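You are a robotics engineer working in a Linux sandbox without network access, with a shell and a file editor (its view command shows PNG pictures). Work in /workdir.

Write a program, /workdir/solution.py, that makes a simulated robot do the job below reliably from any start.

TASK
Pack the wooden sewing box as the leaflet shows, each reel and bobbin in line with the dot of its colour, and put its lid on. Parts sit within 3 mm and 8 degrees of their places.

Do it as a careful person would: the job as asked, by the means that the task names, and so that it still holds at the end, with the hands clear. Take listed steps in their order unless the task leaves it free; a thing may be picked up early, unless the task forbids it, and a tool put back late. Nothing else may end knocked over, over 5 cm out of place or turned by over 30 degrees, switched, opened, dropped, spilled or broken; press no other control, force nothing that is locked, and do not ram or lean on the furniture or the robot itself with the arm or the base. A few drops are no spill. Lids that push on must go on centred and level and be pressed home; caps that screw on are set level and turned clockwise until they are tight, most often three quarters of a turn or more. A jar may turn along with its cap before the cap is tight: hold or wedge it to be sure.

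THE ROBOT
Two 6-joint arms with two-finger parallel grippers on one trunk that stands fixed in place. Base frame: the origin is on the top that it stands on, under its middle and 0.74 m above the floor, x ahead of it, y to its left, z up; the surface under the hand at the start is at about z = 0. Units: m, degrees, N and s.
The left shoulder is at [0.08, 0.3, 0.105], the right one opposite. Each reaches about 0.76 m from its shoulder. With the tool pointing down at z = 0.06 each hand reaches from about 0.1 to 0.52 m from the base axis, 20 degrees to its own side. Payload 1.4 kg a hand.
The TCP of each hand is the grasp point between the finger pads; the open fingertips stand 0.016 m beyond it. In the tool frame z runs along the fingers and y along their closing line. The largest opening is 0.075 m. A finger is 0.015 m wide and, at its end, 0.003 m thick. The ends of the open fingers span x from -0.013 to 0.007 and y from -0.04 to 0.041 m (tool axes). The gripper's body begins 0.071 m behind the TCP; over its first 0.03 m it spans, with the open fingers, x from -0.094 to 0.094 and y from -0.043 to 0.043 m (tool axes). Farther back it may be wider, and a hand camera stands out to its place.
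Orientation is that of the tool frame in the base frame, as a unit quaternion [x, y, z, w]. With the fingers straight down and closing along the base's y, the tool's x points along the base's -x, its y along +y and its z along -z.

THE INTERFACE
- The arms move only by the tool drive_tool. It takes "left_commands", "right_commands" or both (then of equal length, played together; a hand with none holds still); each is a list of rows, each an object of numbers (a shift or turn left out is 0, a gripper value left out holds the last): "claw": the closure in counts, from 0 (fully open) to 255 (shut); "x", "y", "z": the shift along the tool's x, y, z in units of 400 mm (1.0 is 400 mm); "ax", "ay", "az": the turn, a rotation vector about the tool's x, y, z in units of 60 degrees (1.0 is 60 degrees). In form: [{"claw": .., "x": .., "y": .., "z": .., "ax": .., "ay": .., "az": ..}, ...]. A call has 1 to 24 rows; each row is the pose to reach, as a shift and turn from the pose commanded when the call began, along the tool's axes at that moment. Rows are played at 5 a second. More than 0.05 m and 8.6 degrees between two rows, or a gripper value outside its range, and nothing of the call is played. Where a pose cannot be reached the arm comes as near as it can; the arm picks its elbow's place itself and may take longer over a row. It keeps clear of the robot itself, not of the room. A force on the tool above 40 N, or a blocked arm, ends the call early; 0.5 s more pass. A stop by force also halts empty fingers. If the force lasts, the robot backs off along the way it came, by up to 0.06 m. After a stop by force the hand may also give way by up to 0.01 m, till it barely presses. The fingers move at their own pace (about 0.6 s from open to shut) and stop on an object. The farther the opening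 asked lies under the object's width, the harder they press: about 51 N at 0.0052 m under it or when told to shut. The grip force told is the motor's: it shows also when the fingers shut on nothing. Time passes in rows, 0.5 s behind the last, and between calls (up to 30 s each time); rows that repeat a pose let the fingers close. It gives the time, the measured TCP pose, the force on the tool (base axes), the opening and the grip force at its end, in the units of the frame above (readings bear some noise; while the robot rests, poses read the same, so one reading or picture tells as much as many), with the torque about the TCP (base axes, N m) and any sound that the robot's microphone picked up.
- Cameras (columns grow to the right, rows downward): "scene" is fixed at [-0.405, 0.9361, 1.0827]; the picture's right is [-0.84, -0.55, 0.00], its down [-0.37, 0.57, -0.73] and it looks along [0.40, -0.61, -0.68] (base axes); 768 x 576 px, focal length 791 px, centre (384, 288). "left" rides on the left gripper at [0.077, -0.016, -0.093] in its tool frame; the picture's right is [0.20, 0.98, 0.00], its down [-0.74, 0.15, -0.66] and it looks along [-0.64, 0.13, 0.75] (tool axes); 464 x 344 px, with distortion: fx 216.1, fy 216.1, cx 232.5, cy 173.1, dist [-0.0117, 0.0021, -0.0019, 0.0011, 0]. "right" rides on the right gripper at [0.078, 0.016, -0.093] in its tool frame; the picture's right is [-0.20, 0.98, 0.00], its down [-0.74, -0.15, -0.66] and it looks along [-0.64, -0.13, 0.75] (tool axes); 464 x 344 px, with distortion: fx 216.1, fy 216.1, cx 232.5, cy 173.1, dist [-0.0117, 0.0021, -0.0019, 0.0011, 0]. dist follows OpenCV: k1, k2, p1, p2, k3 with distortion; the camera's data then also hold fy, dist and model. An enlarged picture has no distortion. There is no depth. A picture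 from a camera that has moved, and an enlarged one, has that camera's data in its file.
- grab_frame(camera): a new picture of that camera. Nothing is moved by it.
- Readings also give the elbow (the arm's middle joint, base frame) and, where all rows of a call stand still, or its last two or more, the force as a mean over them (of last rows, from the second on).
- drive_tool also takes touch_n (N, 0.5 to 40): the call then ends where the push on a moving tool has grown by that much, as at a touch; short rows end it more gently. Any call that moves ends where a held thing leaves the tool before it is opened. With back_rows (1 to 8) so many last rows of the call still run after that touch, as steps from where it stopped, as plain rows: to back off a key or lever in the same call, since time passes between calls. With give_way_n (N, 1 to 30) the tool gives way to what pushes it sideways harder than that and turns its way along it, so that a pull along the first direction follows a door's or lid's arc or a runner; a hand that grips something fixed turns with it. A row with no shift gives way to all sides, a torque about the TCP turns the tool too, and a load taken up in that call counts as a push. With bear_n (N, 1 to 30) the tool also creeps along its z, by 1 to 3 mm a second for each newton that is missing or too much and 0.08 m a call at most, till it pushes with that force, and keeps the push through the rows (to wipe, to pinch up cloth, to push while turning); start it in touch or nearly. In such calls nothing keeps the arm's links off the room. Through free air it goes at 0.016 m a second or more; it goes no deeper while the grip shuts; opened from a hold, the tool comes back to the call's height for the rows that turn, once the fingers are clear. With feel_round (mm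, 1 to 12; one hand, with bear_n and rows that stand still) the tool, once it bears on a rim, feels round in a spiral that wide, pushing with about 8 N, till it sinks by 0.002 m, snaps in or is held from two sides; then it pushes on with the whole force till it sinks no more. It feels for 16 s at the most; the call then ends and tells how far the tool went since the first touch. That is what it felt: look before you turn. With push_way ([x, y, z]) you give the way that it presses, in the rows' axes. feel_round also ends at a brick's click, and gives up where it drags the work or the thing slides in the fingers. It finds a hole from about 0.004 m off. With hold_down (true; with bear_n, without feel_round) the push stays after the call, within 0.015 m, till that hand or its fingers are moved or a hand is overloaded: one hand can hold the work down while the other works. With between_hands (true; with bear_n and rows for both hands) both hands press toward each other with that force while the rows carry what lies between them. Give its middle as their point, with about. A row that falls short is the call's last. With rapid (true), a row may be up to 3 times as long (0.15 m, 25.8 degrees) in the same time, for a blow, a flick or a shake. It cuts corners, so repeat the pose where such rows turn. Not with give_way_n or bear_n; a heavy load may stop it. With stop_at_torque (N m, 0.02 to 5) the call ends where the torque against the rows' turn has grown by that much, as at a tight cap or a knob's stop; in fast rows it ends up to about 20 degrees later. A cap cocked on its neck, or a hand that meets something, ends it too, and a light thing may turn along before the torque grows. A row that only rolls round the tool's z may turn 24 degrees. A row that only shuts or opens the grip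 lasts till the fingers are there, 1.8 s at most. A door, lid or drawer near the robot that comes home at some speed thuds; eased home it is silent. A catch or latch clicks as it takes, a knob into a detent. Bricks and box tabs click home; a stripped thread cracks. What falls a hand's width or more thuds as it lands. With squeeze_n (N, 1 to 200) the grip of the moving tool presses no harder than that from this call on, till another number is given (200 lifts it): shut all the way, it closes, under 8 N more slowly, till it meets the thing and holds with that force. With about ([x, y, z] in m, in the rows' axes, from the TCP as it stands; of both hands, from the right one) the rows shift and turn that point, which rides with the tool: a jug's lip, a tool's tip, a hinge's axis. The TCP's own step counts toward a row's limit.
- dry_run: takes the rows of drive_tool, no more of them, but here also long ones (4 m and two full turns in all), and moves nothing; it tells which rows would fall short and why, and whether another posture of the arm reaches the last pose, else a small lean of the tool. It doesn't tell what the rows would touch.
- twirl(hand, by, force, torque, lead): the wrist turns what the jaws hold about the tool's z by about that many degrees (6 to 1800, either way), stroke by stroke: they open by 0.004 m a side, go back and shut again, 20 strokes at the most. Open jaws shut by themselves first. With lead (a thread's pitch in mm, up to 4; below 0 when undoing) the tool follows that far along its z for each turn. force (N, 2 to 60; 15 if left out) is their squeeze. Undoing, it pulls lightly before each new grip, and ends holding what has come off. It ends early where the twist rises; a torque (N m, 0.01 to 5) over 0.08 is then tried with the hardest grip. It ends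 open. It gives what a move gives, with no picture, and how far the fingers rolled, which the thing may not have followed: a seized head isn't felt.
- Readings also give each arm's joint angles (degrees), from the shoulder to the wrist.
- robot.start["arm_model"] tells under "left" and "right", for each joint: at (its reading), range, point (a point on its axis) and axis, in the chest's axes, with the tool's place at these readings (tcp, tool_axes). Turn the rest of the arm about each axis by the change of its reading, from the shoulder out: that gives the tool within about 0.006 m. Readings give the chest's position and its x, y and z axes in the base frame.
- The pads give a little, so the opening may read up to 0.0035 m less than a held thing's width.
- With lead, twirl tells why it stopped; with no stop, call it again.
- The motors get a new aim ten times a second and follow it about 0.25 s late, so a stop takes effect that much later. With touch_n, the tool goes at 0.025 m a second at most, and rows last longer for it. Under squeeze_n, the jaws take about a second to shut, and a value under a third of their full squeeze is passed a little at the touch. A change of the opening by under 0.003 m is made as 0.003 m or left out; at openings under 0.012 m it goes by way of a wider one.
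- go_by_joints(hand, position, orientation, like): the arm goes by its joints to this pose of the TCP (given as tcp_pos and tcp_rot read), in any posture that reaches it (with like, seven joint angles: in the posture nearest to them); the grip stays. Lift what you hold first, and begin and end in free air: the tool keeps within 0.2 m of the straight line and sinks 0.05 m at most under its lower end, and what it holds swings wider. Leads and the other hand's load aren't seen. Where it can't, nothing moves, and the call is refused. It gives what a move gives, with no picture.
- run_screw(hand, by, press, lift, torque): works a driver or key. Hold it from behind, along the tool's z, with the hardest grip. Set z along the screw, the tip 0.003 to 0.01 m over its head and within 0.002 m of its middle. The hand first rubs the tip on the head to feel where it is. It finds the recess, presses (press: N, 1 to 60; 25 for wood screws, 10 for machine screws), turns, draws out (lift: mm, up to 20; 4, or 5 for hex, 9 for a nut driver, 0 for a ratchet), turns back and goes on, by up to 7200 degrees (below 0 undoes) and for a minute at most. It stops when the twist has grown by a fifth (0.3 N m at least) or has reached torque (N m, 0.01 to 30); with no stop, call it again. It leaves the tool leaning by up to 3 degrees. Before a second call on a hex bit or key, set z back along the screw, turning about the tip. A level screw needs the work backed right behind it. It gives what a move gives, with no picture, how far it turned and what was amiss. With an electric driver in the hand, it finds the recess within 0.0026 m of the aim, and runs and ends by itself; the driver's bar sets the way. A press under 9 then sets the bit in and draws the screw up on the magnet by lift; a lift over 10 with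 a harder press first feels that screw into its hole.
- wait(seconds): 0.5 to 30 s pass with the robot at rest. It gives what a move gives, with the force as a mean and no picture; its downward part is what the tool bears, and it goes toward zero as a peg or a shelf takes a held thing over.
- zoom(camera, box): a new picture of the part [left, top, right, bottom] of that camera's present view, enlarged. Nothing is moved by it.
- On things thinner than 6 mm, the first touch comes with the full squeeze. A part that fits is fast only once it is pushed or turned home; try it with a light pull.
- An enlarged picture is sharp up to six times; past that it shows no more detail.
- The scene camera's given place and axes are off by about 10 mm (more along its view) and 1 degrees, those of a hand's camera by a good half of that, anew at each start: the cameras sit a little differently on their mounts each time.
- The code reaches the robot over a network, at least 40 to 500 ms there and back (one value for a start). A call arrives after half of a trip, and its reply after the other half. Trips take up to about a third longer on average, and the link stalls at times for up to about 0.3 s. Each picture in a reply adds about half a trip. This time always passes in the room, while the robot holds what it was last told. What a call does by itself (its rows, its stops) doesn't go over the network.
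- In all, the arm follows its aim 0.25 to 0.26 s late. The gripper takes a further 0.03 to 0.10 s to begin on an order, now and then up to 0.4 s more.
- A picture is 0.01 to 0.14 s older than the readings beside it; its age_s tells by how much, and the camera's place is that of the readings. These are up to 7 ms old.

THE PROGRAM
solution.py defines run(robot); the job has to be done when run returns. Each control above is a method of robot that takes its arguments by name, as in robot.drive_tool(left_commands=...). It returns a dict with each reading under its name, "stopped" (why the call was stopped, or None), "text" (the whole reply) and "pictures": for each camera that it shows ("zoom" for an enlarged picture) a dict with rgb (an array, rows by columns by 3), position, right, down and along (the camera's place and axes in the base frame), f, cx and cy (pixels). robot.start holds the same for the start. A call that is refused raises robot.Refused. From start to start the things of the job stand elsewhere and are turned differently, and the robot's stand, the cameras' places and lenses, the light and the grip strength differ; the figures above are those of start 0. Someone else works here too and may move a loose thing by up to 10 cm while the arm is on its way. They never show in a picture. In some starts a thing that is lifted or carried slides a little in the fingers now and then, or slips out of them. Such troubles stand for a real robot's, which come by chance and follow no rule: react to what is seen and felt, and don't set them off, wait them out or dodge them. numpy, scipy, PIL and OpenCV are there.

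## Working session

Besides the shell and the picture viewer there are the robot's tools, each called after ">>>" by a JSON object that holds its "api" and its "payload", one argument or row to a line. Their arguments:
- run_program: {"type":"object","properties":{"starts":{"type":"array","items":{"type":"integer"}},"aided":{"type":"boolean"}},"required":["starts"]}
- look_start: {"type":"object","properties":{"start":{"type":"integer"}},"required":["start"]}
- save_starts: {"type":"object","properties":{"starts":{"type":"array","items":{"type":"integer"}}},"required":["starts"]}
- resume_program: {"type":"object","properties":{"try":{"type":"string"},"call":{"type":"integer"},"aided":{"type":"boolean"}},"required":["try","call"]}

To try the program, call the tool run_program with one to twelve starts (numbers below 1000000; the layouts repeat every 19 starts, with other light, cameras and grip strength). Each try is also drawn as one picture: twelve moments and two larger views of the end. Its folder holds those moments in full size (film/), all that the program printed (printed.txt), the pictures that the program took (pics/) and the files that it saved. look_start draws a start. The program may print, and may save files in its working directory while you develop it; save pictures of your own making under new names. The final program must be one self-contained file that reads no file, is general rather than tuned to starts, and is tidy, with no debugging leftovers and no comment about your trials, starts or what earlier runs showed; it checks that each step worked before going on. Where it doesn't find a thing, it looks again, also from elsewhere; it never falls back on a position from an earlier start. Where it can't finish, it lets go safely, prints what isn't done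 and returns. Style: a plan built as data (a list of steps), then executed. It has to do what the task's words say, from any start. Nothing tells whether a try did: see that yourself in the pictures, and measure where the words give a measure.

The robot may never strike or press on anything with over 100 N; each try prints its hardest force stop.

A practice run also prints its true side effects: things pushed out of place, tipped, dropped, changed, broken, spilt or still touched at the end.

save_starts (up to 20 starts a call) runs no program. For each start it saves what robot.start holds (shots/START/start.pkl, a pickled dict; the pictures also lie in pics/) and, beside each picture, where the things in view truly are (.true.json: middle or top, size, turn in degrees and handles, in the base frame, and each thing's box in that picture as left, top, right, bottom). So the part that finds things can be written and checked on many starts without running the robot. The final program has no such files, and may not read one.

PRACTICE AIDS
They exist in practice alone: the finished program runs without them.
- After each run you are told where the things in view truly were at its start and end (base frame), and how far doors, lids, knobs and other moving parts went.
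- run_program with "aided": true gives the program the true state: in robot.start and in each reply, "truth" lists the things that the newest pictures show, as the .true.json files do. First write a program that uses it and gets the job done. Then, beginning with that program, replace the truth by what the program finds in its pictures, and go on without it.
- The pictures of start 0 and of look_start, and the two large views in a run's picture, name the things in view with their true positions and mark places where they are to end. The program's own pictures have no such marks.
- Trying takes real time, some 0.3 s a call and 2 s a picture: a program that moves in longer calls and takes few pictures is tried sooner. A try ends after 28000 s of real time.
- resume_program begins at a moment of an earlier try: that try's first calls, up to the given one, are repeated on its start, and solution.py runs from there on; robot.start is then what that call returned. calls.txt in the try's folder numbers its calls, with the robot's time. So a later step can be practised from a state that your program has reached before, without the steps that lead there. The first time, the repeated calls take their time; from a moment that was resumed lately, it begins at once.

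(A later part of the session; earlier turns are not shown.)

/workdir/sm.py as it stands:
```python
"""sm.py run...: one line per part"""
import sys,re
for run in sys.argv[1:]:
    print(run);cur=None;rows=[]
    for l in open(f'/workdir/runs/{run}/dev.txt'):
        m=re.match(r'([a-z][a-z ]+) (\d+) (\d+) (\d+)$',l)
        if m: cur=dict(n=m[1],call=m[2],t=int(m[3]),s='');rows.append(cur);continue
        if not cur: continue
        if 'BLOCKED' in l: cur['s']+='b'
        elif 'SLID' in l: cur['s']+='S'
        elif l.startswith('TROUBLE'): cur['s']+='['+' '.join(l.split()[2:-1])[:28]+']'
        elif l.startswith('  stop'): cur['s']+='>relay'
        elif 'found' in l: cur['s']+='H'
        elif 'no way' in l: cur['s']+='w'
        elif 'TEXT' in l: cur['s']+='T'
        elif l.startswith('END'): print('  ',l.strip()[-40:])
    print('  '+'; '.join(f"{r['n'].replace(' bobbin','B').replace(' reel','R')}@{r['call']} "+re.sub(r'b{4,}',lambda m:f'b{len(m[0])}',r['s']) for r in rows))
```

>>> {"api": "run_program", "payload": {
  "starts": [4,8,17,12],
  "aided": true
}}

```text
start 4: the program ran to its end; ended at 329 s after 209 calls; force stops 0; side effects: none; picture: runs/024_start4/film.png
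truly, at the start (base frame, m): wooden sewing box middle [0.303, 0.236, 0.034], turned 157.0 degrees; cotton reel middle [0.435, -0.096, 0.028], turned -90.0 degrees; plastic bobbin middle [0.257, -0.014, 0.012], turned -123.0 degrees; cotton reel middle [0.374, -0.184, 0.028], turned -135.0 degrees; plastic bobbin middle [0.315, -0.034, 0.012], turned -90.0 degrees; cotton reel middle [0.385, -0.064, 0.028], turned 148.0 degrees; plastic bobbin middle [0.13, 0.016, 0.006], turned -82.0 degrees; cotton reel middle [0.309, -0.174, 0.028], turned 120.0 degrees; plastic bobbin middle [0.138, -0.035, 0.006], turned 156.0 degrees; cotton reel middle [0.435, -0.158, 0.028], turned -90.0 degrees; plastic bobbin middle [0.313, 0.02, 0.012], turned -22.0 degrees; pink tape measure middle [0.056, -0.091, 0.009], turned -8.0 degrees; green pincushion middle [0.315, -0.096, 0.026], turned -90.0 degrees; brass thimble middle [0.508, -0.209, 0.008], turned -1.0 degrees; purple needle tube middle [0.389, -0.129, 0.032], turned 165.0 degrees; blue marking chalk middle [0.375, 0.028, 0.026], turned -90.0 degrees
truly, at the end (base frame, m): wooden sewing box middle [0.303, 0.234, 0.034], turned 158.0 degrees; cotton reel middle [0.435, -0.096, 0.028], turned -90.0 degrees; plastic bobbin middle [0.257, -0.014, 0.012], turned -123.0 degrees; cotton reel middle [0.374, -0.184, 0.028], turned -135.0 degrees; plastic bobbin middle [0.315, -0.034, 0.012], turned -90.0 degrees; cotton reel middle [0.385, -0.064, 0.028], turned 147.0 degrees; plastic bobbin middle [0.13, 0.016, 0.006], turned -82.0 degrees; cotton reel middle [0.309, -0.174, 0.028], turned 120.0 degrees; plastic bobbin middle [0.138, -0.035, 0.006], turned 156.0 degrees; cotton reel middle [0.435, -0.158, 0.028], turned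 -90.0 degrees; plastic bobbin middle [0.313, 0.02, 0.012], turned -22.0 degrees; pink tape measure middle [0.056, -0.091, 0.009], turned -8.0 degrees; green pincushion middle [0.19, 0.223, 0.028], turned 82.0 degrees; brass thimble middle [0.208, 0.266, 0.037], turned -150.0 degrees; purple needle tube middle [0.389, -0.129, 0.032], turned 165.0 degrees; blue marking chalk middle [0.234, 0.329, 0.028], turned -22.0 degrees
put in the pincushion, the thimble and the chalk: the thimble is not seen where it was
The sewing box is packed and its lid is on.

start 8: the program ran to its end; ended at 549 s after 348 calls; force stops 0; side effects: none; picture: runs/024_start8/film.png
truly, at the start (base frame, m): wooden sewing box middle [0.339, 0.235, 0.034], turned -93.0 degrees; cotton reel middle [0.435, -0.096, 0.028], turned -90.0 degrees; plastic bobbin middle [0.064, -0.085, 0.006], turned 148.0 degrees; cotton reel middle [0.374, -0.183, 0.028], turned -179.0 degrees; plastic bobbin middle [0.426, -0.138, 0.012], turned -73.0 degrees; cotton reel middle [0.435, 0.028, 0.028], turned -90.0 degrees; plastic bobbin middle [0.165, -0.074, 0.006], turned 116.0 degrees; cotton reel middle [0.435, -0.034, 0.028], turned -90.0 degrees; plastic bobbin middle [0.199, 0.05, 0.006], turned -155.0 degrees; cotton reel middle [0.474, -0.22, 0.015], turned 178.0 degrees; plastic bobbin middle [0.315, -0.158, 0.012], turned -90.0 degrees; pink tape measure middle [0.127, 0.008, 0.009], turned -153.0 degrees; green pincushion middle [0.315, -0.096, 0.026], turned -90.0 degrees; brass thimble middle [0.494, 0.081, 0.008], turned 1.0 degrees; purple needle tube middle [0.375, -0.034, 0.032], turned -90.0 degrees; blue marking chalk middle [0.375, 0.028, 0.026], turned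 -90.0 degrees
truly, at the end (base frame, m): wooden sewing box middle [0.339, 0.234, 0.034], turned -93.0 degrees; cotton reel middle [0.435, -0.096, 0.028], turned -90.0 degrees; plastic bobbin middle [0.064, -0.085, 0.006], turned 148.0 degrees; cotton reel middle [0.374, -0.183, 0.028], turned -179.0 degrees; plastic bobbin middle [0.426, -0.138, 0.012], turned -73.0 degrees; cotton reel middle [0.435, 0.028, 0.028], turned -90.0 degrees; plastic bobbin middle [0.165, -0.074, 0.006], turned 116.0 degrees; cotton reel middle [0.435, -0.034, 0.028], turned -90.0 degrees; plastic bobbin middle [0.199, 0.05, 0.006], turned -155.0 degrees; cotton reel middle [0.474, -0.22, 0.015], turned 178.0 degrees; plastic bobbin middle [0.315, -0.158, 0.012], turned -90.0 degrees; pink tape measure middle [0.128, 0.101, 0.009], turned 166.0 degrees; green pincushion middle [0.385, 0.132, 0.028], turned -85.0 degrees; brass thimble middle [0.341, 0.134, 0.037], turned 2.0 degrees; purple needle tube middle [0.375, -0.034, 0.032], turned -90.0 degrees; blue marking chalk middle [0.272, 0.137, 0.028], turned -93.0 degrees
put in the pincushion, the thimble and the chalk: no grip fits the thimble
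put in the pincushion, the thimble and the chalk: no grip fits the thimble
put in the pincushion, the thimble and the chalk: no grip fits the thimble
put in the pincushion, the thimble and the chalk: no grip fits the thimble
put in the pincushion, the thimble and the chalk: no grip fits the thimble
put in the pincushion, the thimble and the chalk: no grip fits the thimble
put in the pincushion, the thimble and the chalk: no grip fits the thimble
The sewing box is packed and its lid is on.

start 17: the program ran to its end; ended at 394 s after 198 calls; force stops 0; side effects: none; picture: runs/024_start17/film.png
truly, at the start (base frame, m): wooden sewing box middle [0.315, 0.142, 0.034], turned -91.0 degrees; cotton reel middle [0.385, -0.196, 0.028], turned -90.0 degrees; plastic bobbin middle [0.127, -0.045, 0.006], turned 91.0 degrees; cotton reel middle [0.325, -0.258, 0.028], turned -90.0 degrees; plastic bobbin middle [0.423, -0.047, 0.012], turned -34.0 degrees; cotton reel middle [0.374, -0.024, 0.026], turned -16.0 degrees; plastic bobbin middle [0.106, -0.171, 0.006], turned 157.0 degrees; cotton reel middle [0.332, -0.215, 0.028], turned 177.0 degrees; plastic bobbin middle [0.232, -0.047, 0.012], turned -37.0 degrees; cotton reel middle [0.38, -0.241, 0.028], turned -10.0 degrees; plastic bobbin middle [0.252, -0.11, 0.012], turned -88.0 degrees; pink tape measure middle [0.029, -0.122, 0.009], turned -118.0 degrees; green pincushion middle [0.265, -0.196, 0.026], turned -90.0 degrees; brass thimble middle [0.433, -0.303, 0.008], turned -173.0 degrees; purple needle tube middle [0.372, -0.147, 0.032], turned -167.0 degrees; blue marking chalk middle [0.325, -0.072, 0.026], turned -90.0 degrees
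truly, at the end (base frame, m): wooden sewing box middle [0.315, 0.142, 0.034], turned -91.0 degrees; cotton reel middle [0.385, -0.196, 0.028], turned -90.0 degrees; plastic bobbin middle [0.127, -0.045, 0.006], turned 91.0 degrees; cotton reel middle [0.325, -0.258, 0.028], turned -90.0 degrees; plastic bobbin middle [0.423, -0.047, 0.012], turned -34.0 degrees; cotton reel middle [0.374, -0.024, 0.026], turned -16.0 degrees; plastic bobbin middle [0.106, -0.171, 0.006], turned 157.0 degrees; cotton reel middle [0.332, -0.215, 0.028], turned 177.0 degrees; plastic bobbin middle [0.232, -0.047, 0.012], turned -37.0 degrees; cotton reel middle [0.38, -0.241, 0.028], turned -10.0 degrees; plastic bobbin middle [0.252, -0.11, 0.012], turned -88.0 degrees; pink tape measure middle [0.029, -0.122, 0.009], turned -118.0 degrees; green pincushion middle [0.365, 0.041, 0.028], turned -63.0 degrees; brass thimble middle [0.318, 0.041, 0.037], turned 111.0 degrees; purple needle tube middle [0.372, -0.147, 0.032], turned -167.0 degrees; blue marking chalk middle [0.25, 0.043, 0.028], turned -91.0 degrees
The sewing box is packed and its lid is on.

start 12: the program ran to its end; ended at 309 s after 160 calls; force stops 0; side effects: none; picture: runs/024_start12/film.png
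truly, at the start (base frame, m): wooden sewing box middle [0.332, 0.1, 0.034], turned -176.0 degrees; cotton reel middle [0.435, -0.196, 0.028], turned -90.0 degrees; plastic bobbin middle [0.264, -0.093, 0.012], turned 89.0 degrees; cotton reel middle [0.375, -0.258, 0.028], turned -90.0 degrees; plastic bobbin middle [0.328, -0.038, 0.009], turned -42.0 degrees; cotton reel middle [0.435, -0.072, 0.028], turned -90.0 degrees; plastic bobbin middle [0.287, -0.264, 0.012], turned 164.0 degrees; cotton reel middle [0.439, -0.147, 0.028], turned 54.0 degrees; plastic bobbin middle [0.214, -0.062, 0.006], turned -1.0 degrees; cotton reel middle [0.435, -0.258, 0.028], turned -90.0 degrees; plastic bobbin middle [0.514, -0.298, 0.006], turned -179.0 degrees; pink tape measure middle [0.075, -0.114, 0.009], turned -21.0 degrees; green pincushion middle [0.315, -0.196, 0.026], turned -90.0 degrees; brass thimble middle [0.363, -0.165, 0.017], turned -21.0 degrees; purple needle tube middle [0.52, -0.24, 0.026], turned -94.0 degrees; blue marking chalk middle [0.375, -0.072, 0.026], turned -90.0 degrees
truly, at the end (base frame, m): wooden sewing box middle [0.332, 0.101, 0.034], turned -177.0 degrees; cotton reel middle [0.435, -0.196, 0.028], turned -90.0 degrees; plastic bobbin middle [0.264, -0.093, 0.012], turned 89.0 degrees; cotton reel middle [0.375, -0.258, 0.028], turned -90.0 degrees; plastic bobbin middle [0.328, -0.038, 0.009], turned -42.0 degrees; cotton reel middle [0.435, -0.072, 0.028], turned -90.0 degrees; plastic bobbin middle [0.287, -0.264, 0.012], turned 164.0 degrees; cotton reel middle [0.439, -0.147, 0.028], turned 54.0 degrees; plastic bobbin middle [0.214, -0.062, 0.006], turned -1.0 degrees; cotton reel middle [0.435, -0.258, 0.028], turned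 -90.0 degrees; plastic bobbin middle [0.514, -0.298, 0.006], turned -179.0 degrees; pink tape measure middle [0.075, -0.114, 0.009], turned -21.0 degrees; green pincushion middle [0.235, 0.043, 0.028], turned -158.0 degrees; brass thimble middle [0.232, 0.09, 0.037], turned 19.0 degrees; purple needle tube middle [0.52, -0.24, 0.026], turned -94.0 degrees; blue marking chalk middle [0.228, 0.158, 0.028], turned 4.0 degrees
The sewing box is packed and its lid is on.
```

```bash
cd /workdir; export OMP_NUM_THREADS=1; python sm.py 024_start4 024_start8 024_start17 024_start12; wc -l mod/*.py; ls runs | tail -20
```

```text
024_start4
   END [] 209 328.7 614
  pincushion@47 ; chalk@82 ; thimble@118 >relay; thimble@146 [thimble is not seen where it]; thimble@159 H
024_start8
   END [] 348 548.7 1022
  chalk@40 bbb; pincushion@92 ; thimble@124 [grip fits the thimble]; thimble@129 H[grip fits the thimble]; thimble@138 H[grip fits the thimble]; thimble@149 H[grip fits the thimble]; thimble@160 H[grip fits the thimble]; thimble@171 H[grip fits the thimble]; thimble@182 H[grip fits the thimble]; thimble@193 H>relay; thimble@226 ww>relay; thimble@260 >relay; thimble@286 >relay; thimble@306 
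024_start17
   END [] 198 394.2 728
  chalk@48 b; pincushion@84 bb; thimble@132 >relay; thimble@161 
024_start12
   END [] 160 309.1 579
  thimble@50 ; chalk@78 b; pincushion@118 
   161 mod/arm.py
    87 mod/belief.py
    56 mod/dev.py
   138 mod/geometry.py
   140 mod/job.py
   293 mod/planner.py
   248 mod/search.py
   227 mod/shapes.py
   340 mod/skills.py
   310 mod/vision.py
   207 mod/world.py
  2207 total
017_start5
018_start0
018_start3
018_start4
019_start12
019_start3
020_start0
020_start12
020_start3
020_start7
021_start12
022_start0
022_start12
022_start3
022_start7
023_start3
024_start12
024_start17
024_start4
024_start8
```

```bash
cd /workdir; cat mod/head.txt; cat mod/job.py mod/skills.py
```

```text
"""Packs the sewing box as its leaflet shows, and puts the lid on.

The things are found by fitting their shapes to the pictures. Each part is gripped after a close look, carried to
its seat (over a stop on the table if it has to be stood up or handed over), lowered softly till it goes in, and
checked there. PLAN, at the end, lists the steps.
"""
from skills import *

# ---------------------------------------------------------------- the job

TRIES = 12


class Job(Packer):
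    """Carries out the steps of the plan. due holds the parts that belong in the box by now, step by step."""

    def __init__(self, robot):
        super().__init__(robot)
        self.due = []

    def effort(self, part):
        return 30 if part.lost else min(self.router(part, self.goal(part)).take(part.T).cost, 60)

    def pack(self, *names):
        """Packs some parts, the handiest first, after any earlier one that has come off its seat."""
        if names and (parts := [self.parts[name] for name in names]) not in self.due:
            self.due.append(parts)
        while loose := next(filter(None, ([part for part in step if not part.packed] for step in self.due)), None):
            if self.held:
                part = self.held
            else:
                part = loose[0] if len(loose) == 1 else min(loose, key=lambda p: self.effort(p) + 10 * max(p.tries - 2, 0))
            part.tries += 1
            dev(part.name, self.robot.n, round(self.robot.t), clock())
            if part.tries > TRIES:
                raise Hopeless(f'the {part.name} could not be packed')
            if not self.held:
                if part.lost:
                    self.hunt(part)
                try:
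                    self.take(part, self.goal(part))
                except NoWay:
                    self.take(self.blocker(part), None)
            self.put(self.goal(self.held) if self.held in loose else None)
            keep(self, f'state{self.robot.n}')  # dev

    def blocker(self, part):
        """The neighbour without which a part could be gripped."""
        for other in self.neighbours(part, 0.1):
            if np.isfinite(self.router(part, self.goal(part), other).take(part.T).cost):
                dev('  blocker', other.name)
                return other
        part.lost = True
        raise Trouble(f'no grip fits the {part.name}')

    def check_box(self):
        """Looks over everything in the box, and packs again what is not on its seat."""
        self.pack()
        doubtful = [part for step in self.due for part in step]
        for side in (0, 0.9, -0.9):
            for view in self.glimpse(self.belief.place('box')[:3, 3], side, 0.2) if doubtful else ():
                self.things()
                dump(self, view, doubtful[0], doubtful[0].T, 'all')  # dev
                doubtful = [part for part in doubtful if not self.verdict(part, view)[0]]
        for part in doubtful:
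            for view in self.glimpse(part.body.centre, 0, 0.13):
                self.inspect(part, view.name)

    def recover(self):
        """After a mishap: lifts the hand clear, letting go of a load that is stuck or gone, and looks for the box and the board."""
        if self.held:
            arm = self.arms[self.holder]
            arm.grip(None)
            if arm.opening > max(self.width - 5 * MM, 2 * MM):
                with contextlib.suppress(Caught):
                    self.withdraw()
            if self.perch or arm.opening < max(self.width - 5 * MM, 2 * MM):
                self.things()
                arm.grip(opening_for(self.width, LET_GO))
                self.held.lost, self.held = True, None
        self.withdraw()
        if self.surveyed:
            self.check_landmarks()

    def rest(self):
        """Sets down what is still held, and takes the hands clear."""
        if self.held:
            self.put(None)
        self.withdraw()
        self.park(*SIDE)

    def carry_out(self, step):
        """Does a step, recovering from mishaps on the way; tells whether it got done."""
        for attempt in range(step.attempts):
            try:
                if attempt:
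                    self.recover()
                step.action(self, *step.parts)
                return True
            except Trouble as trouble:
                print(f'{step.title}: {trouble}')
                dev('TROUBLE', trouble, self.robot.n)
                if isinstance(trouble, Hopeless):
                    break
        return False


class Hopeless(Trouble):
    """Trying again has not helped."""


@dataclasses.dataclass
class Step:
    title: str
    action: callable
    parts: tuple = ()
    attempts: int = 20


PLAN = [
    Step('get ready', Job.wake, attempts=3),
    Step('find the box', Job.find_box, attempts=3),
    Step('find the parts', Job.find_parts, attempts=3),
    Step('put the reels on their pegs', Job.pack, tuple(f'{thread} reel' for thread in THREADS)),
    Step('put the bobbins on their pins', Job.pack, tuple(f'{thread} bobbin' for thread in THREADS)),
    Step('put the tape measure in its ring', Job.pack, ('tape measure',)),
    Step('put in the pincushion, the thimble and the chalk', Job.pack, ('pincushion', 'thimble', 'chalk')),
    Step('put in the needle tube', Job.pack, ('needle tube',)),
    Step('slide the divider in', Job.pack, ('divider',)),
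    Step('check the packed box', Job.check_box),
    Step('put the lid on', Job.pack, ('lid',)),
]
FINISH = Step('take the hands clear', Job.rest, attempts=3)


def run(robot):
    robot = Counted(robot)  # dev
    job, left = Job(robot), list(PLAN)
    left = resume(job, left)  # dev
    while left and job.carry_out(left[0]):
        left.pop(0)
        if job.surveyed: keep(job, f'state{robot.n}')  # dev
    if not job.carry_out(FINISH):
        left.append(FINISH)
    print('Not done: ' + '; '.join(step.title for step in left) if left else 'The sewing box is packed and its lid is on.')
    dev('END', [step.title for step in left], robot.n, robot.t, clock())
from search import *

# ---------------------------------------------------------------- taking and placing

SQUEEZE, HOPS, HOVER, LEAN = 45, 14, 3 * MM, 9 * DEG
JUST_GRIPPED, AT_REST, SLID = spread((1.5, 0.6, 1.5), 0.8), spread((0.8, 0.4, 0.8), (0.5, 1.3, 0.5)), spread((3.5, 0.6, 3.5), (1.5, 7, 1.5))


def about_centre(cov, tool, centre):
    """The covariance of a twist, given about the pinch in the tool's axes, about another point in the outer axes."""
    A = block_diag(tool[:3, :3], tool[:3, :3])
    A[:3, 3:] = np.cross(tool[:3, :3].T, centre - apply(tool, PINCH)).T
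    return A @ cov @ A.T


class Hunch:
    """Where a seat may truly be, as shifts and a turn from where it is seen, after the places where the part did not go in.
    It is least sure along the line of sight."""

    def __init__(self, part, ray):
        self.half, self.play = part.kind.shape.hi[1::-1] * (not part.kind.round), np.array(part.play) * MM
        steps = np.array(list(itertools.product(range(-9, 10), range(-9, 10), range(-4, 5) if self.half.any() else [0])))
        self.spots, self.odds = steps * (0.5 * MM, 0.5 * MM, 0.3 * DEG), 1 + dot(steps ** 2, 1 / np.array([12, 12, 6]))
        self.odds = (self.odds - (steps[:, :2] @ unit(ray)[:2]) ** 2 / 13) ** -4

    def enters(self, spot):
        off = np.abs(spot[..., None, :] - self.spots)
        return 0.5 - 0.5 * np.tanh((off[..., :2] + off[..., 2:] * self.half - self.play).max(-1) / (0.5 * MM))

    def best(self):
        spots = self.spots[np.argsort(-self.odds)[:150]]
        return spots[(self.enters(spots) @ self.odds).argmax()]

    def rule_out(self, spot):
        self.odds *= 1 - 0.8 * self.enters(spot)


class Packer(Finder):
    """Takes parts and sets them down under the hands' cameras. perch is the hand that works low down and the height above it;
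    first_grip is how the held part sat in the fingers when it was lifted or last slid."""

    perch, first_grip, width = None, None, 0.0

    def router(self, part, goal, *without):
        return Router(self.belief, self.terrain(part, *without), part.kind, goal, part.T)

    def approach(self, move):
        """Brings the tool to where it can come straight down; tells whether it could."""
        if not np.isfinite(move.cost):
            raise NoWay('no grip fits')
        self.perch, above, opening = None, shift(z=move.lift) @ move.tool, None if self.held else self.gape(move)
        self.park(*set(SIDE) - {move.hand})
        try:
            self.travel(move.hand, self.belief.joints(move.hand, above), opening, [self.belief.joints(move.hand, move.tool)])
        except NoWay:
            dev('  no way')
            self.belief.shunned[move.hand].append((self.belief.joints(move.hand, move.tool), 20))
            return False
        self.arms[move.hand].home_in(above, opening)
        self.perch = move.hand, above[Z, 3]
        return True

    def withdraw(self):
        if self.perch:
            hand, height = self.perch
            self.arms[hand].rise(max(height - self.arms[hand].tool[Z, 3], MM), bool(self.held))
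            self.perch = None

    def gape(self, move):
        """How wide the fingers may open above a part, to be out of the camera's way."""
        terrain, tool = self.terrain(), shift(z=move.lift - 4 * MM) @ move.tool
        return max(w for w in (WIDE, 0.055, 0.04, move.opening) if w == move.opening or terrain.clearance(carry(tool, hand_balls(w))) > 5 * MM)

    def close_up(self, camera, body):
        return self.picture(camera, body.centre + 1.5 * (body.corners - body.centre), 4.5)

    def sight(self, view, part, near, far, T=None):
        """Where a view shows a part: near its place or near T, unless it fits clearly better farther off; and whether it does."""
        others, body = self.scenery(view, part), part.body
        near = Sighting(view, body if T is None else Body(body.shape, T), others, part.kind.colour, near)
        far = Sighting(view, body, others, part.kind.colour, far)
        dev('   ', *(f'{s.match:.2f}/{s.score:.2f}' for s in (near, far)), f'seen {near.seen:.2f}', end='')
        return (far, True) if far.score + 0.5 * far.match > near.score + 0.5 * near.match + 0.1 else (near, False)

    # ------------------------------------------------------------ taking

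    def study(self, part, hand):
        """Looks at a part from close by, and tells how far above its ground it seems to be."""
        view = self.picture(hand)
        self.align(view)
        self.review(view, part)
        view, shape = self.close_up(hand, part.body), part.kind.shape
        far = spread((5, 5, 4), (0.6, 0.6, 2)) if shape is LID else spread((4, 4, 1.5), 4)
        sighting, _ = self.sight(view, part, spread((1.5, 1.5, 1), 1), far)
        T, tilt = sighting.T, np.arccos(min(abs(sighting.T[Z, Z]), 1))
        dev(' study', (T - part.T)[:3, 3] / MM, f'tilt {tilt / DEG:.1f}', true_off(self, view, part, T))
        dump(self, view, part, part.T, 'study')  # dev
        if sighting.match + sighting.score < 0.9 or sighting.seen < 0.2:
            if part.vouched:
                return 0.0
            part.lost = True
            raise Trouble(f'the {part.name} is not seen where it was')
        centre, level = apply(T, shape.centre), min(tilt, 90 * DEG - tilt) < 5 * DEG
        if tilt < 5 * DEG or part.kind.round:
            heading, pitch = T[:2, X if tilt < 5 * DEG else Z], np.arccos(np.clip(T[Z, Z], -1, 1))
            pitch = np.round(pitch / (90 * DEG)) * 90 * DEG if level else pitch
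            T = shift(*centre) @ turn(Z, np.arctan2(*heading[::-1])) @ turn(Y, pitch) @ shift(*-shape.centre)
        above = apply(T, shape.points)[:, Z].min() - self.ground(centre, part)
        above *= level and abs(above) < 4 * MM
        part.T = shift(z=-above) @ T
        return above

    def take(self, part, goal):
        move = self.router(part, goal).take(part.T)
        for _ in range(6):
            if not self.approach(move):
                move = self.router(part, goal).take(part.T)
                continue
            above = self.study(part, move.hand)
            last, move = move, self.router(part, goal).take(part.T, nearness=2.0)
            dev('  take', move.hand, f'cost {move.cost:.1f} room {move.room / MM:.1f} above {above / MM:.1f}')
            if move.hand == last.hand and alike(move.tool, last.tool, 8 * MM, 10 * DEG):
                break
        else:
            raise Trouble(f'no grip on the {part.name}')
        arm, tool, part.vouched = self.arms[move.hand], shift(z=above) @ move.tool, False
        arm.home_in(shift(z=move.lift - 4 * MM) @ tool, move.opening)
        self.perch = move.hand, tool[Z, 3] + move.lift
        lag = arm.descend(tool)
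        dev('  down', (arm.tool - tool)[:3, 3] / MM, arm.sag / DEG)
        if lag < 3.5 * MM:
            before = arm.tool  # dev
            arm.grip(0, squeeze_n=SQUEEZE)
            grip = inv(arm.tool) @ shift(z=above) @ part.T
            dev('  grip', f'{arm.opening / MM:.1f}', move.width / MM, (inv(before) @ arm.tool)[:3, 3] / MM)
            if -4.5 * MM < arm.opening - move.width < 1.5 * MM:
                self.held, self.holder, self.width = part, move.hand, move.width
                self.grip = self.first_grip = shift(y=-apply(grip, part.kind.shape.centre)[Y]) @ grip
                self.withdraw()
                return self.check_load(self.holder, JUST_GRIPPED)
            arm.grip(move.opening)
        self.belief.shunned[move.hand].append((arm.q, 3))
        raise Trouble(f'the fingers missed the {part.name}')

    def check_load(self, camera, doubt=AT_REST, view=None):
        """Measures how the held part sits in the fingers; it may have slid."""
        part, centre = self.held, apply(self.load(), self.held.kind.shape.centre)
        view = view or self.close_up(camera, Body(part.kind.shape, self.load()))
        tool = self.arms[self.holder].tool
        sighting, slid = self.sight(view, part, about_centre(doubt, tool, centre), about_centre(SLID, tool, centre), tool @ self.first_grip)
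        dump(self, view, part, part.T, 'load')  # dev
        d = untwist(inv(tool) @ sighting.T @ inv(self.first_grip), apply(inv(tool), part.body.centre))  # dev
        if sighting.quality > 0.42:
            self.grip = inv(tool) @ sighting.T
            if slid or doubt is JUST_GRIPPED:
                self.first_grip = self.grip
        dev(' load' + ' SLID' * slid, d[:3] / MM, d[3:] / DEG, true_off(self, view, part, self.load()))

    # ------------------------------------------------------------ placing

    def put(self, goal):
        """Brings the held part to its seat at goal, or to a stop on the way."""
        part, arm, router = self.held, self.arms[self.holder], self.router(self.held, goal)
        move = router.put(arm.hand, self.grip, self.width)
        for _ in range(6):
            dev('  put', f'cost {move.cost:.1f} room {move.room / MM:.1f}', move.final, move.T[:3, 3] / MM if move.hand else '')
            if not self.approach(move):
                move = router.put(arm.hand, self.grip, self.width)
                continue
            if move.final:
                self.watch()
            else:
                self.check_load(arm.hand)
            last, move = move, router.put(arm.hand, self.grip, self.width, nearness=2.0)
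            if move.final == last.final and alike(move.tool, last.tool, 8 * MM, 10 * DEG):
                break
        else:
            raise Trouble(f'no way to set the {part.name} down')
        if move.final:
            self.insert(move)
        else:
            arm.glide(shift(z=4 * MM) @ move.tool)
            lag = arm.glide(shift(z=-3 * MM) @ move.tool, 2 * MM)
            dev('  stop', lag / MM)
        arm.ease()
        arm.grip(move.opening)
        self.held, part.packed, part.T = None, move.final, move.T
        self.withdraw()
        if move.final:
            arm.grip(self.gape(move))
            self.inspect(part, arm.hand)

    def watch(self):
        """Looks at the box and at the part held over it; the lid hides the box from the hand's camera."""
        part, hand = self.held, self.holder
        view = self.picture(hand) if part.kind.shape is not LID else self.close_up('scene', self.landmark('box'))
        for mm in (0.7, 6):
            self.belief.loosen('box', spread((mm, mm, 0), (0, 0, mm / 3.5)))
            if (score := self.align(view).get('box', 0)) >= 0.45:
                break
        else:
            dump(self, view, part, part.T, 'nobox')  # dev
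            self.belief.shunned[hand].append((self.arms[hand].q, 2))
            raise Trouble('the box is not seen where it was')
        dev(f'    box {score:.2f}' + '!' * (mm > 1), end='')
        if view.name == hand:
            self.check_load(hand)
        else:
            self.check_load(view.name, spread((2, 2, 0.7), 0.5), view)
        return (self.held.body.centre - view.eye) @ self.goal(part)[:3, :3]

    def over(self, move, height, spot=(0, 0, 0), lean=None):
        """The tool's pose that holds the part so high over its seat, shifted and turned by spot, and leaning over one end of its foot."""
        grip, goal, lean = self.grip, self.goal(self.held), move.lean if lean is None else lean
        end = np.sign(lean) * self.held.kind.shape.hi[X]
        there = shift(*spot[:2], height) @ turn(Z, spot[2]) @ shift(end - lean / LEAN * 3 * MM) @ turn(Y, lean) @ shift(-end)
        return goal @ there @ inv(goal) @ self.held.kind.nearest(goal, move.tool @ grip) @ inv(grip)

    def off_seat(self, move):
        """How far the held part is shifted and turned from its seat, and how high above it the highest corner of its foot is."""
        goal, kind = self.goal(self.held), self.held.kind
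        T = inv(goal) @ self.arms[self.holder].tool @ inv(self.over(move, 0)) @ goal
        corners = kind.shape.corners * (1, 1, 0) * 0.9 * (not kind.round)
        return np.r_[T[:2, 3], np.arctan2(T[Y, X], T[X, X])], apply(T, corners)[:, Z].max()

    def insert(self, move):
        """Lowers the held part softly; while it is held up, looks where it has landed, hops to the likeliest place and tries there."""
        part, arm, catch = self.held, self.arms[self.holder], self.held.catch * MM
        if part.kind.shape is DIVIDER:
            self.duck_in(move)
        move.lean = lean = self.leaning(move) if part.kind.shape is CHALK else 0.0
        arm.home_in(self.over(move, catch + HOVER))
        hunch, drift = Hunch(part, self.watch()), np.zeros(3)
        for _ in range(HOPS):
            spot, move.lean = hunch.best(), lean
            aim = spot - drift
            for _ in range(3):
                arm.home_in(self.over(move, catch + HOVER, aim))
                off = np.abs(self.off_seat(move)[0] - aim)
                dev('  hover', spot / (MM, MM, DEG), (self.off_seat(move)[0] - aim) / (MM, MM, DEG), f'{(self.off_seat(move)[1] - catch) / MM:.1f}')
                if (off[:2] + off[2] * hunch.half < np.maximum(0.75 * hunch.play, 0.6 * MM)).all():
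                    break
            if (self.tip_in if lean else self.lower)(move, aim):
                return
            felt = self.off_seat(move)  # dev
            self.watch()
            landed, height = self.off_seat(move)
            dev('  BLOCKED', landed / (MM, MM, DEG), f'rest {(catch - height) / MM:.1f} felt', felt[0] / (MM, MM, DEG), f'{(catch - felt[1]) / MM:.1f}')
            hunch.rule_out(landed)
            drift += 0.3 * np.clip(landed - spot, *np.outer((-1, 1), (1.5 * MM, 1.5 * MM, 0.5 * DEG)))
            arm.rise(max(catch - height, 0) + 2 * HOVER, True)
        if part.kind.shape not in (DIVIDER, LID):
            self.belief.shunned[arm.hand].append((arm.q, 4))
        raise Trouble(f'the {part.name} does not go in')

    def leaning(self, move):
        """Toward which end there is room for the chalk to lean on its way in."""
        terrain, low = self.terrain(), self.held.catch * MM - 8 * MM
        tools = np.array([[self.over(move, low, (x * lean / LEAN * MM, 0, 0), lean) for x in (0, 4)] for lean in (LEAN, -LEAN)])
        cost = strain(self.belief, terrain, self.holder, tools, self.width, 0, 12 * MM, self.held.body.corners)[0].max(1)
        dev('  lean', cost)
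        return (LEAN, -LEAN)[cost.argmin()] * np.isfinite(cost.min())

    def tip_in(self, move, spot):
        """Dips the low end of a leaning part into its slot, draws it up to the slot's end and rights it; tells whether it got home."""
        arm, catch, lean = self.arms[self.holder], self.held.catch * MM, move.lean
        arm.glide(self.over(move, catch - 6.5 * MM, spot), 2.5 * MM)
        dev('  dip', self.off_seat(move)[0] / (MM, MM, DEG), f'{(catch - self.off_seat(move)[1]) / MM:.1f}', arm.force)
        if self.off_seat(move)[1] > catch - 3.6 * MM:
            return False
        way = [(2, 1), (4, 1), (6, 1), (7, 1), *((3 + 4 * share, share) for share in (1, 0.85, 0.65, 0.45, 0.25, 0.1, 0))]
        spot, move.lean = self.off_seat(move)[0] * (0, 1, 1), 0.0
        arm.sweep(self.belief.joints(arm.hand, np.array([self.over(move, catch - 6.5 * MM, spot + (x * lean / LEAN * MM, 0, 0), share * lean)
                                                          for x, share in way])))
        dev('  righted', self.off_seat(move)[0] / (MM, MM, DEG), f'{(catch - self.off_seat(move)[1]) / MM:.1f}', arm.force)
        return self.lower(move, self.off_seat(move)[0])

    def duck_in(self, move):
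        """Takes the divider past the box's rim turned aside, where it has room at both ends."""
        arm, low = self.arms[self.holder], self.held.catch * MM + 2 * HOVER
        spot = max([(0, 0, 16 * DEG), (0, 0, -16 * DEG)], key=lambda s: joint_room(self.belief.joints(arm.hand, self.over(move, low, s))))
        arm.home_in(self.over(move, (RIM - FLOOR) * MM + 2 * HOVER, spot))
        if arm.glide(self.over(move, low, spot), 3 * MM) > 3.5 * MM:
            raise Trouble('the divider is caught on the rim')
        arm.glide(self.over(move, low))

    def lower(self, move, spot):
        """Lowers the held part in short steps and, once it is in, presses it home; tells whether it is."""
        part, arm, catch = self.held, self.arms[self.holder], self.held.catch * MM
        floor, extra = min(move.drop, part.kind.drop) - 2 * MM, 2.5 * MM
        height = max(min(catch, self.off_seat(move)[1]) - 5 * MM, floor)
        while True:
            lag = arm.glide(self.over(move, height, spot), 2.5 * MM if height > catch - 8 * MM else 4 * MM)
            reached = self.off_seat(move)[1]
            dev('  in', f'{height / MM:.1f} lag {lag / MM:.1f}', self.off_seat(move)[0] / (MM, MM, DEG), f'{reached / MM:.1f}', arm.force)
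            if lag < 2.5 * MM and height > floor:
                height = height - 9 * MM if height > floor + 12 * MM else floor
            elif extra and floor + 3.5 * MM < reached < catch - 0.8 * MM and not part.tight:
                height, extra = height - extra, 0
            else:
                break
        if reached > catch - (1.2 if part.tight else 2.5) * MM:
            return False
        for force in (12, 19, 26) if part.tight else (5,):
            if force == 12 or floor + 3.5 * MM < self.off_seat(move)[1] < catch - 2 * MM:
                arm.press(self.over(move, floor + 2 * MM, self.off_seat(move)[0]), self.goal(part)[:3, 3], force)
                dev('  after', f'{self.off_seat(move)[1] / MM:.1f}')
        return self.off_seat(move)[1] < max(min(0.6 * catch, 6 * MM), min(catch - 2.5 * MM, floor + 5 * MM))

    # ------------------------------------------------------------ checking

    def verdict(self, part, view):
        """Whether a view shows a packed part on its seat (None if it doesn't tell), and where it does show it."""
        sighting, _ = self.sight(view, part, spread((0.5, 0.5, 0.7), 1), spread((1.5, 1.5, 3.5), (5, 5, 2)))
        off, tilt = apply(sighting.T, part.kind.shape.centre) - part.body.centre, angle_between(sighting.T[:3, Z], part.T[:3, Z])
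        dev(' seat', part.name, off / MM, f'tilt {tilt / DEG:.1f}', true_off(self, view, part, part.T))
        if sighting.seen < 0.3:
            return None, part.T
        return sighting.match + sighting.score > 0.8 and length(off) < 2.8 * MM and tilt < 7 * DEG, sighting.T

    def inspect(self, part, hand):
        """Looks whether a part is on its seat, if need be from other sides too; if not, it counts as loose again."""
        against = []
        for side in (None, 0.8, -0.8):
            views = self.glimpse(part.body.centre, side, 0.13) if side else [self.picture(hand)]
            for view in views:
                if not side:
                    self.align(view)
                self.things()
                view = self.close_up(view.name, part.body)
                dump(self, view, part, part.T, 'seat')  # dev
                seated, T = self.verdict(part, view)
                if seated:
                    return
                against += [T] * (seated is not None)
            if len(against) > 1:
                break
        if against:
            part.packed, part.T = False, against[-1]
            raise Trouble(f'the {part.name} is not on its seat')
```

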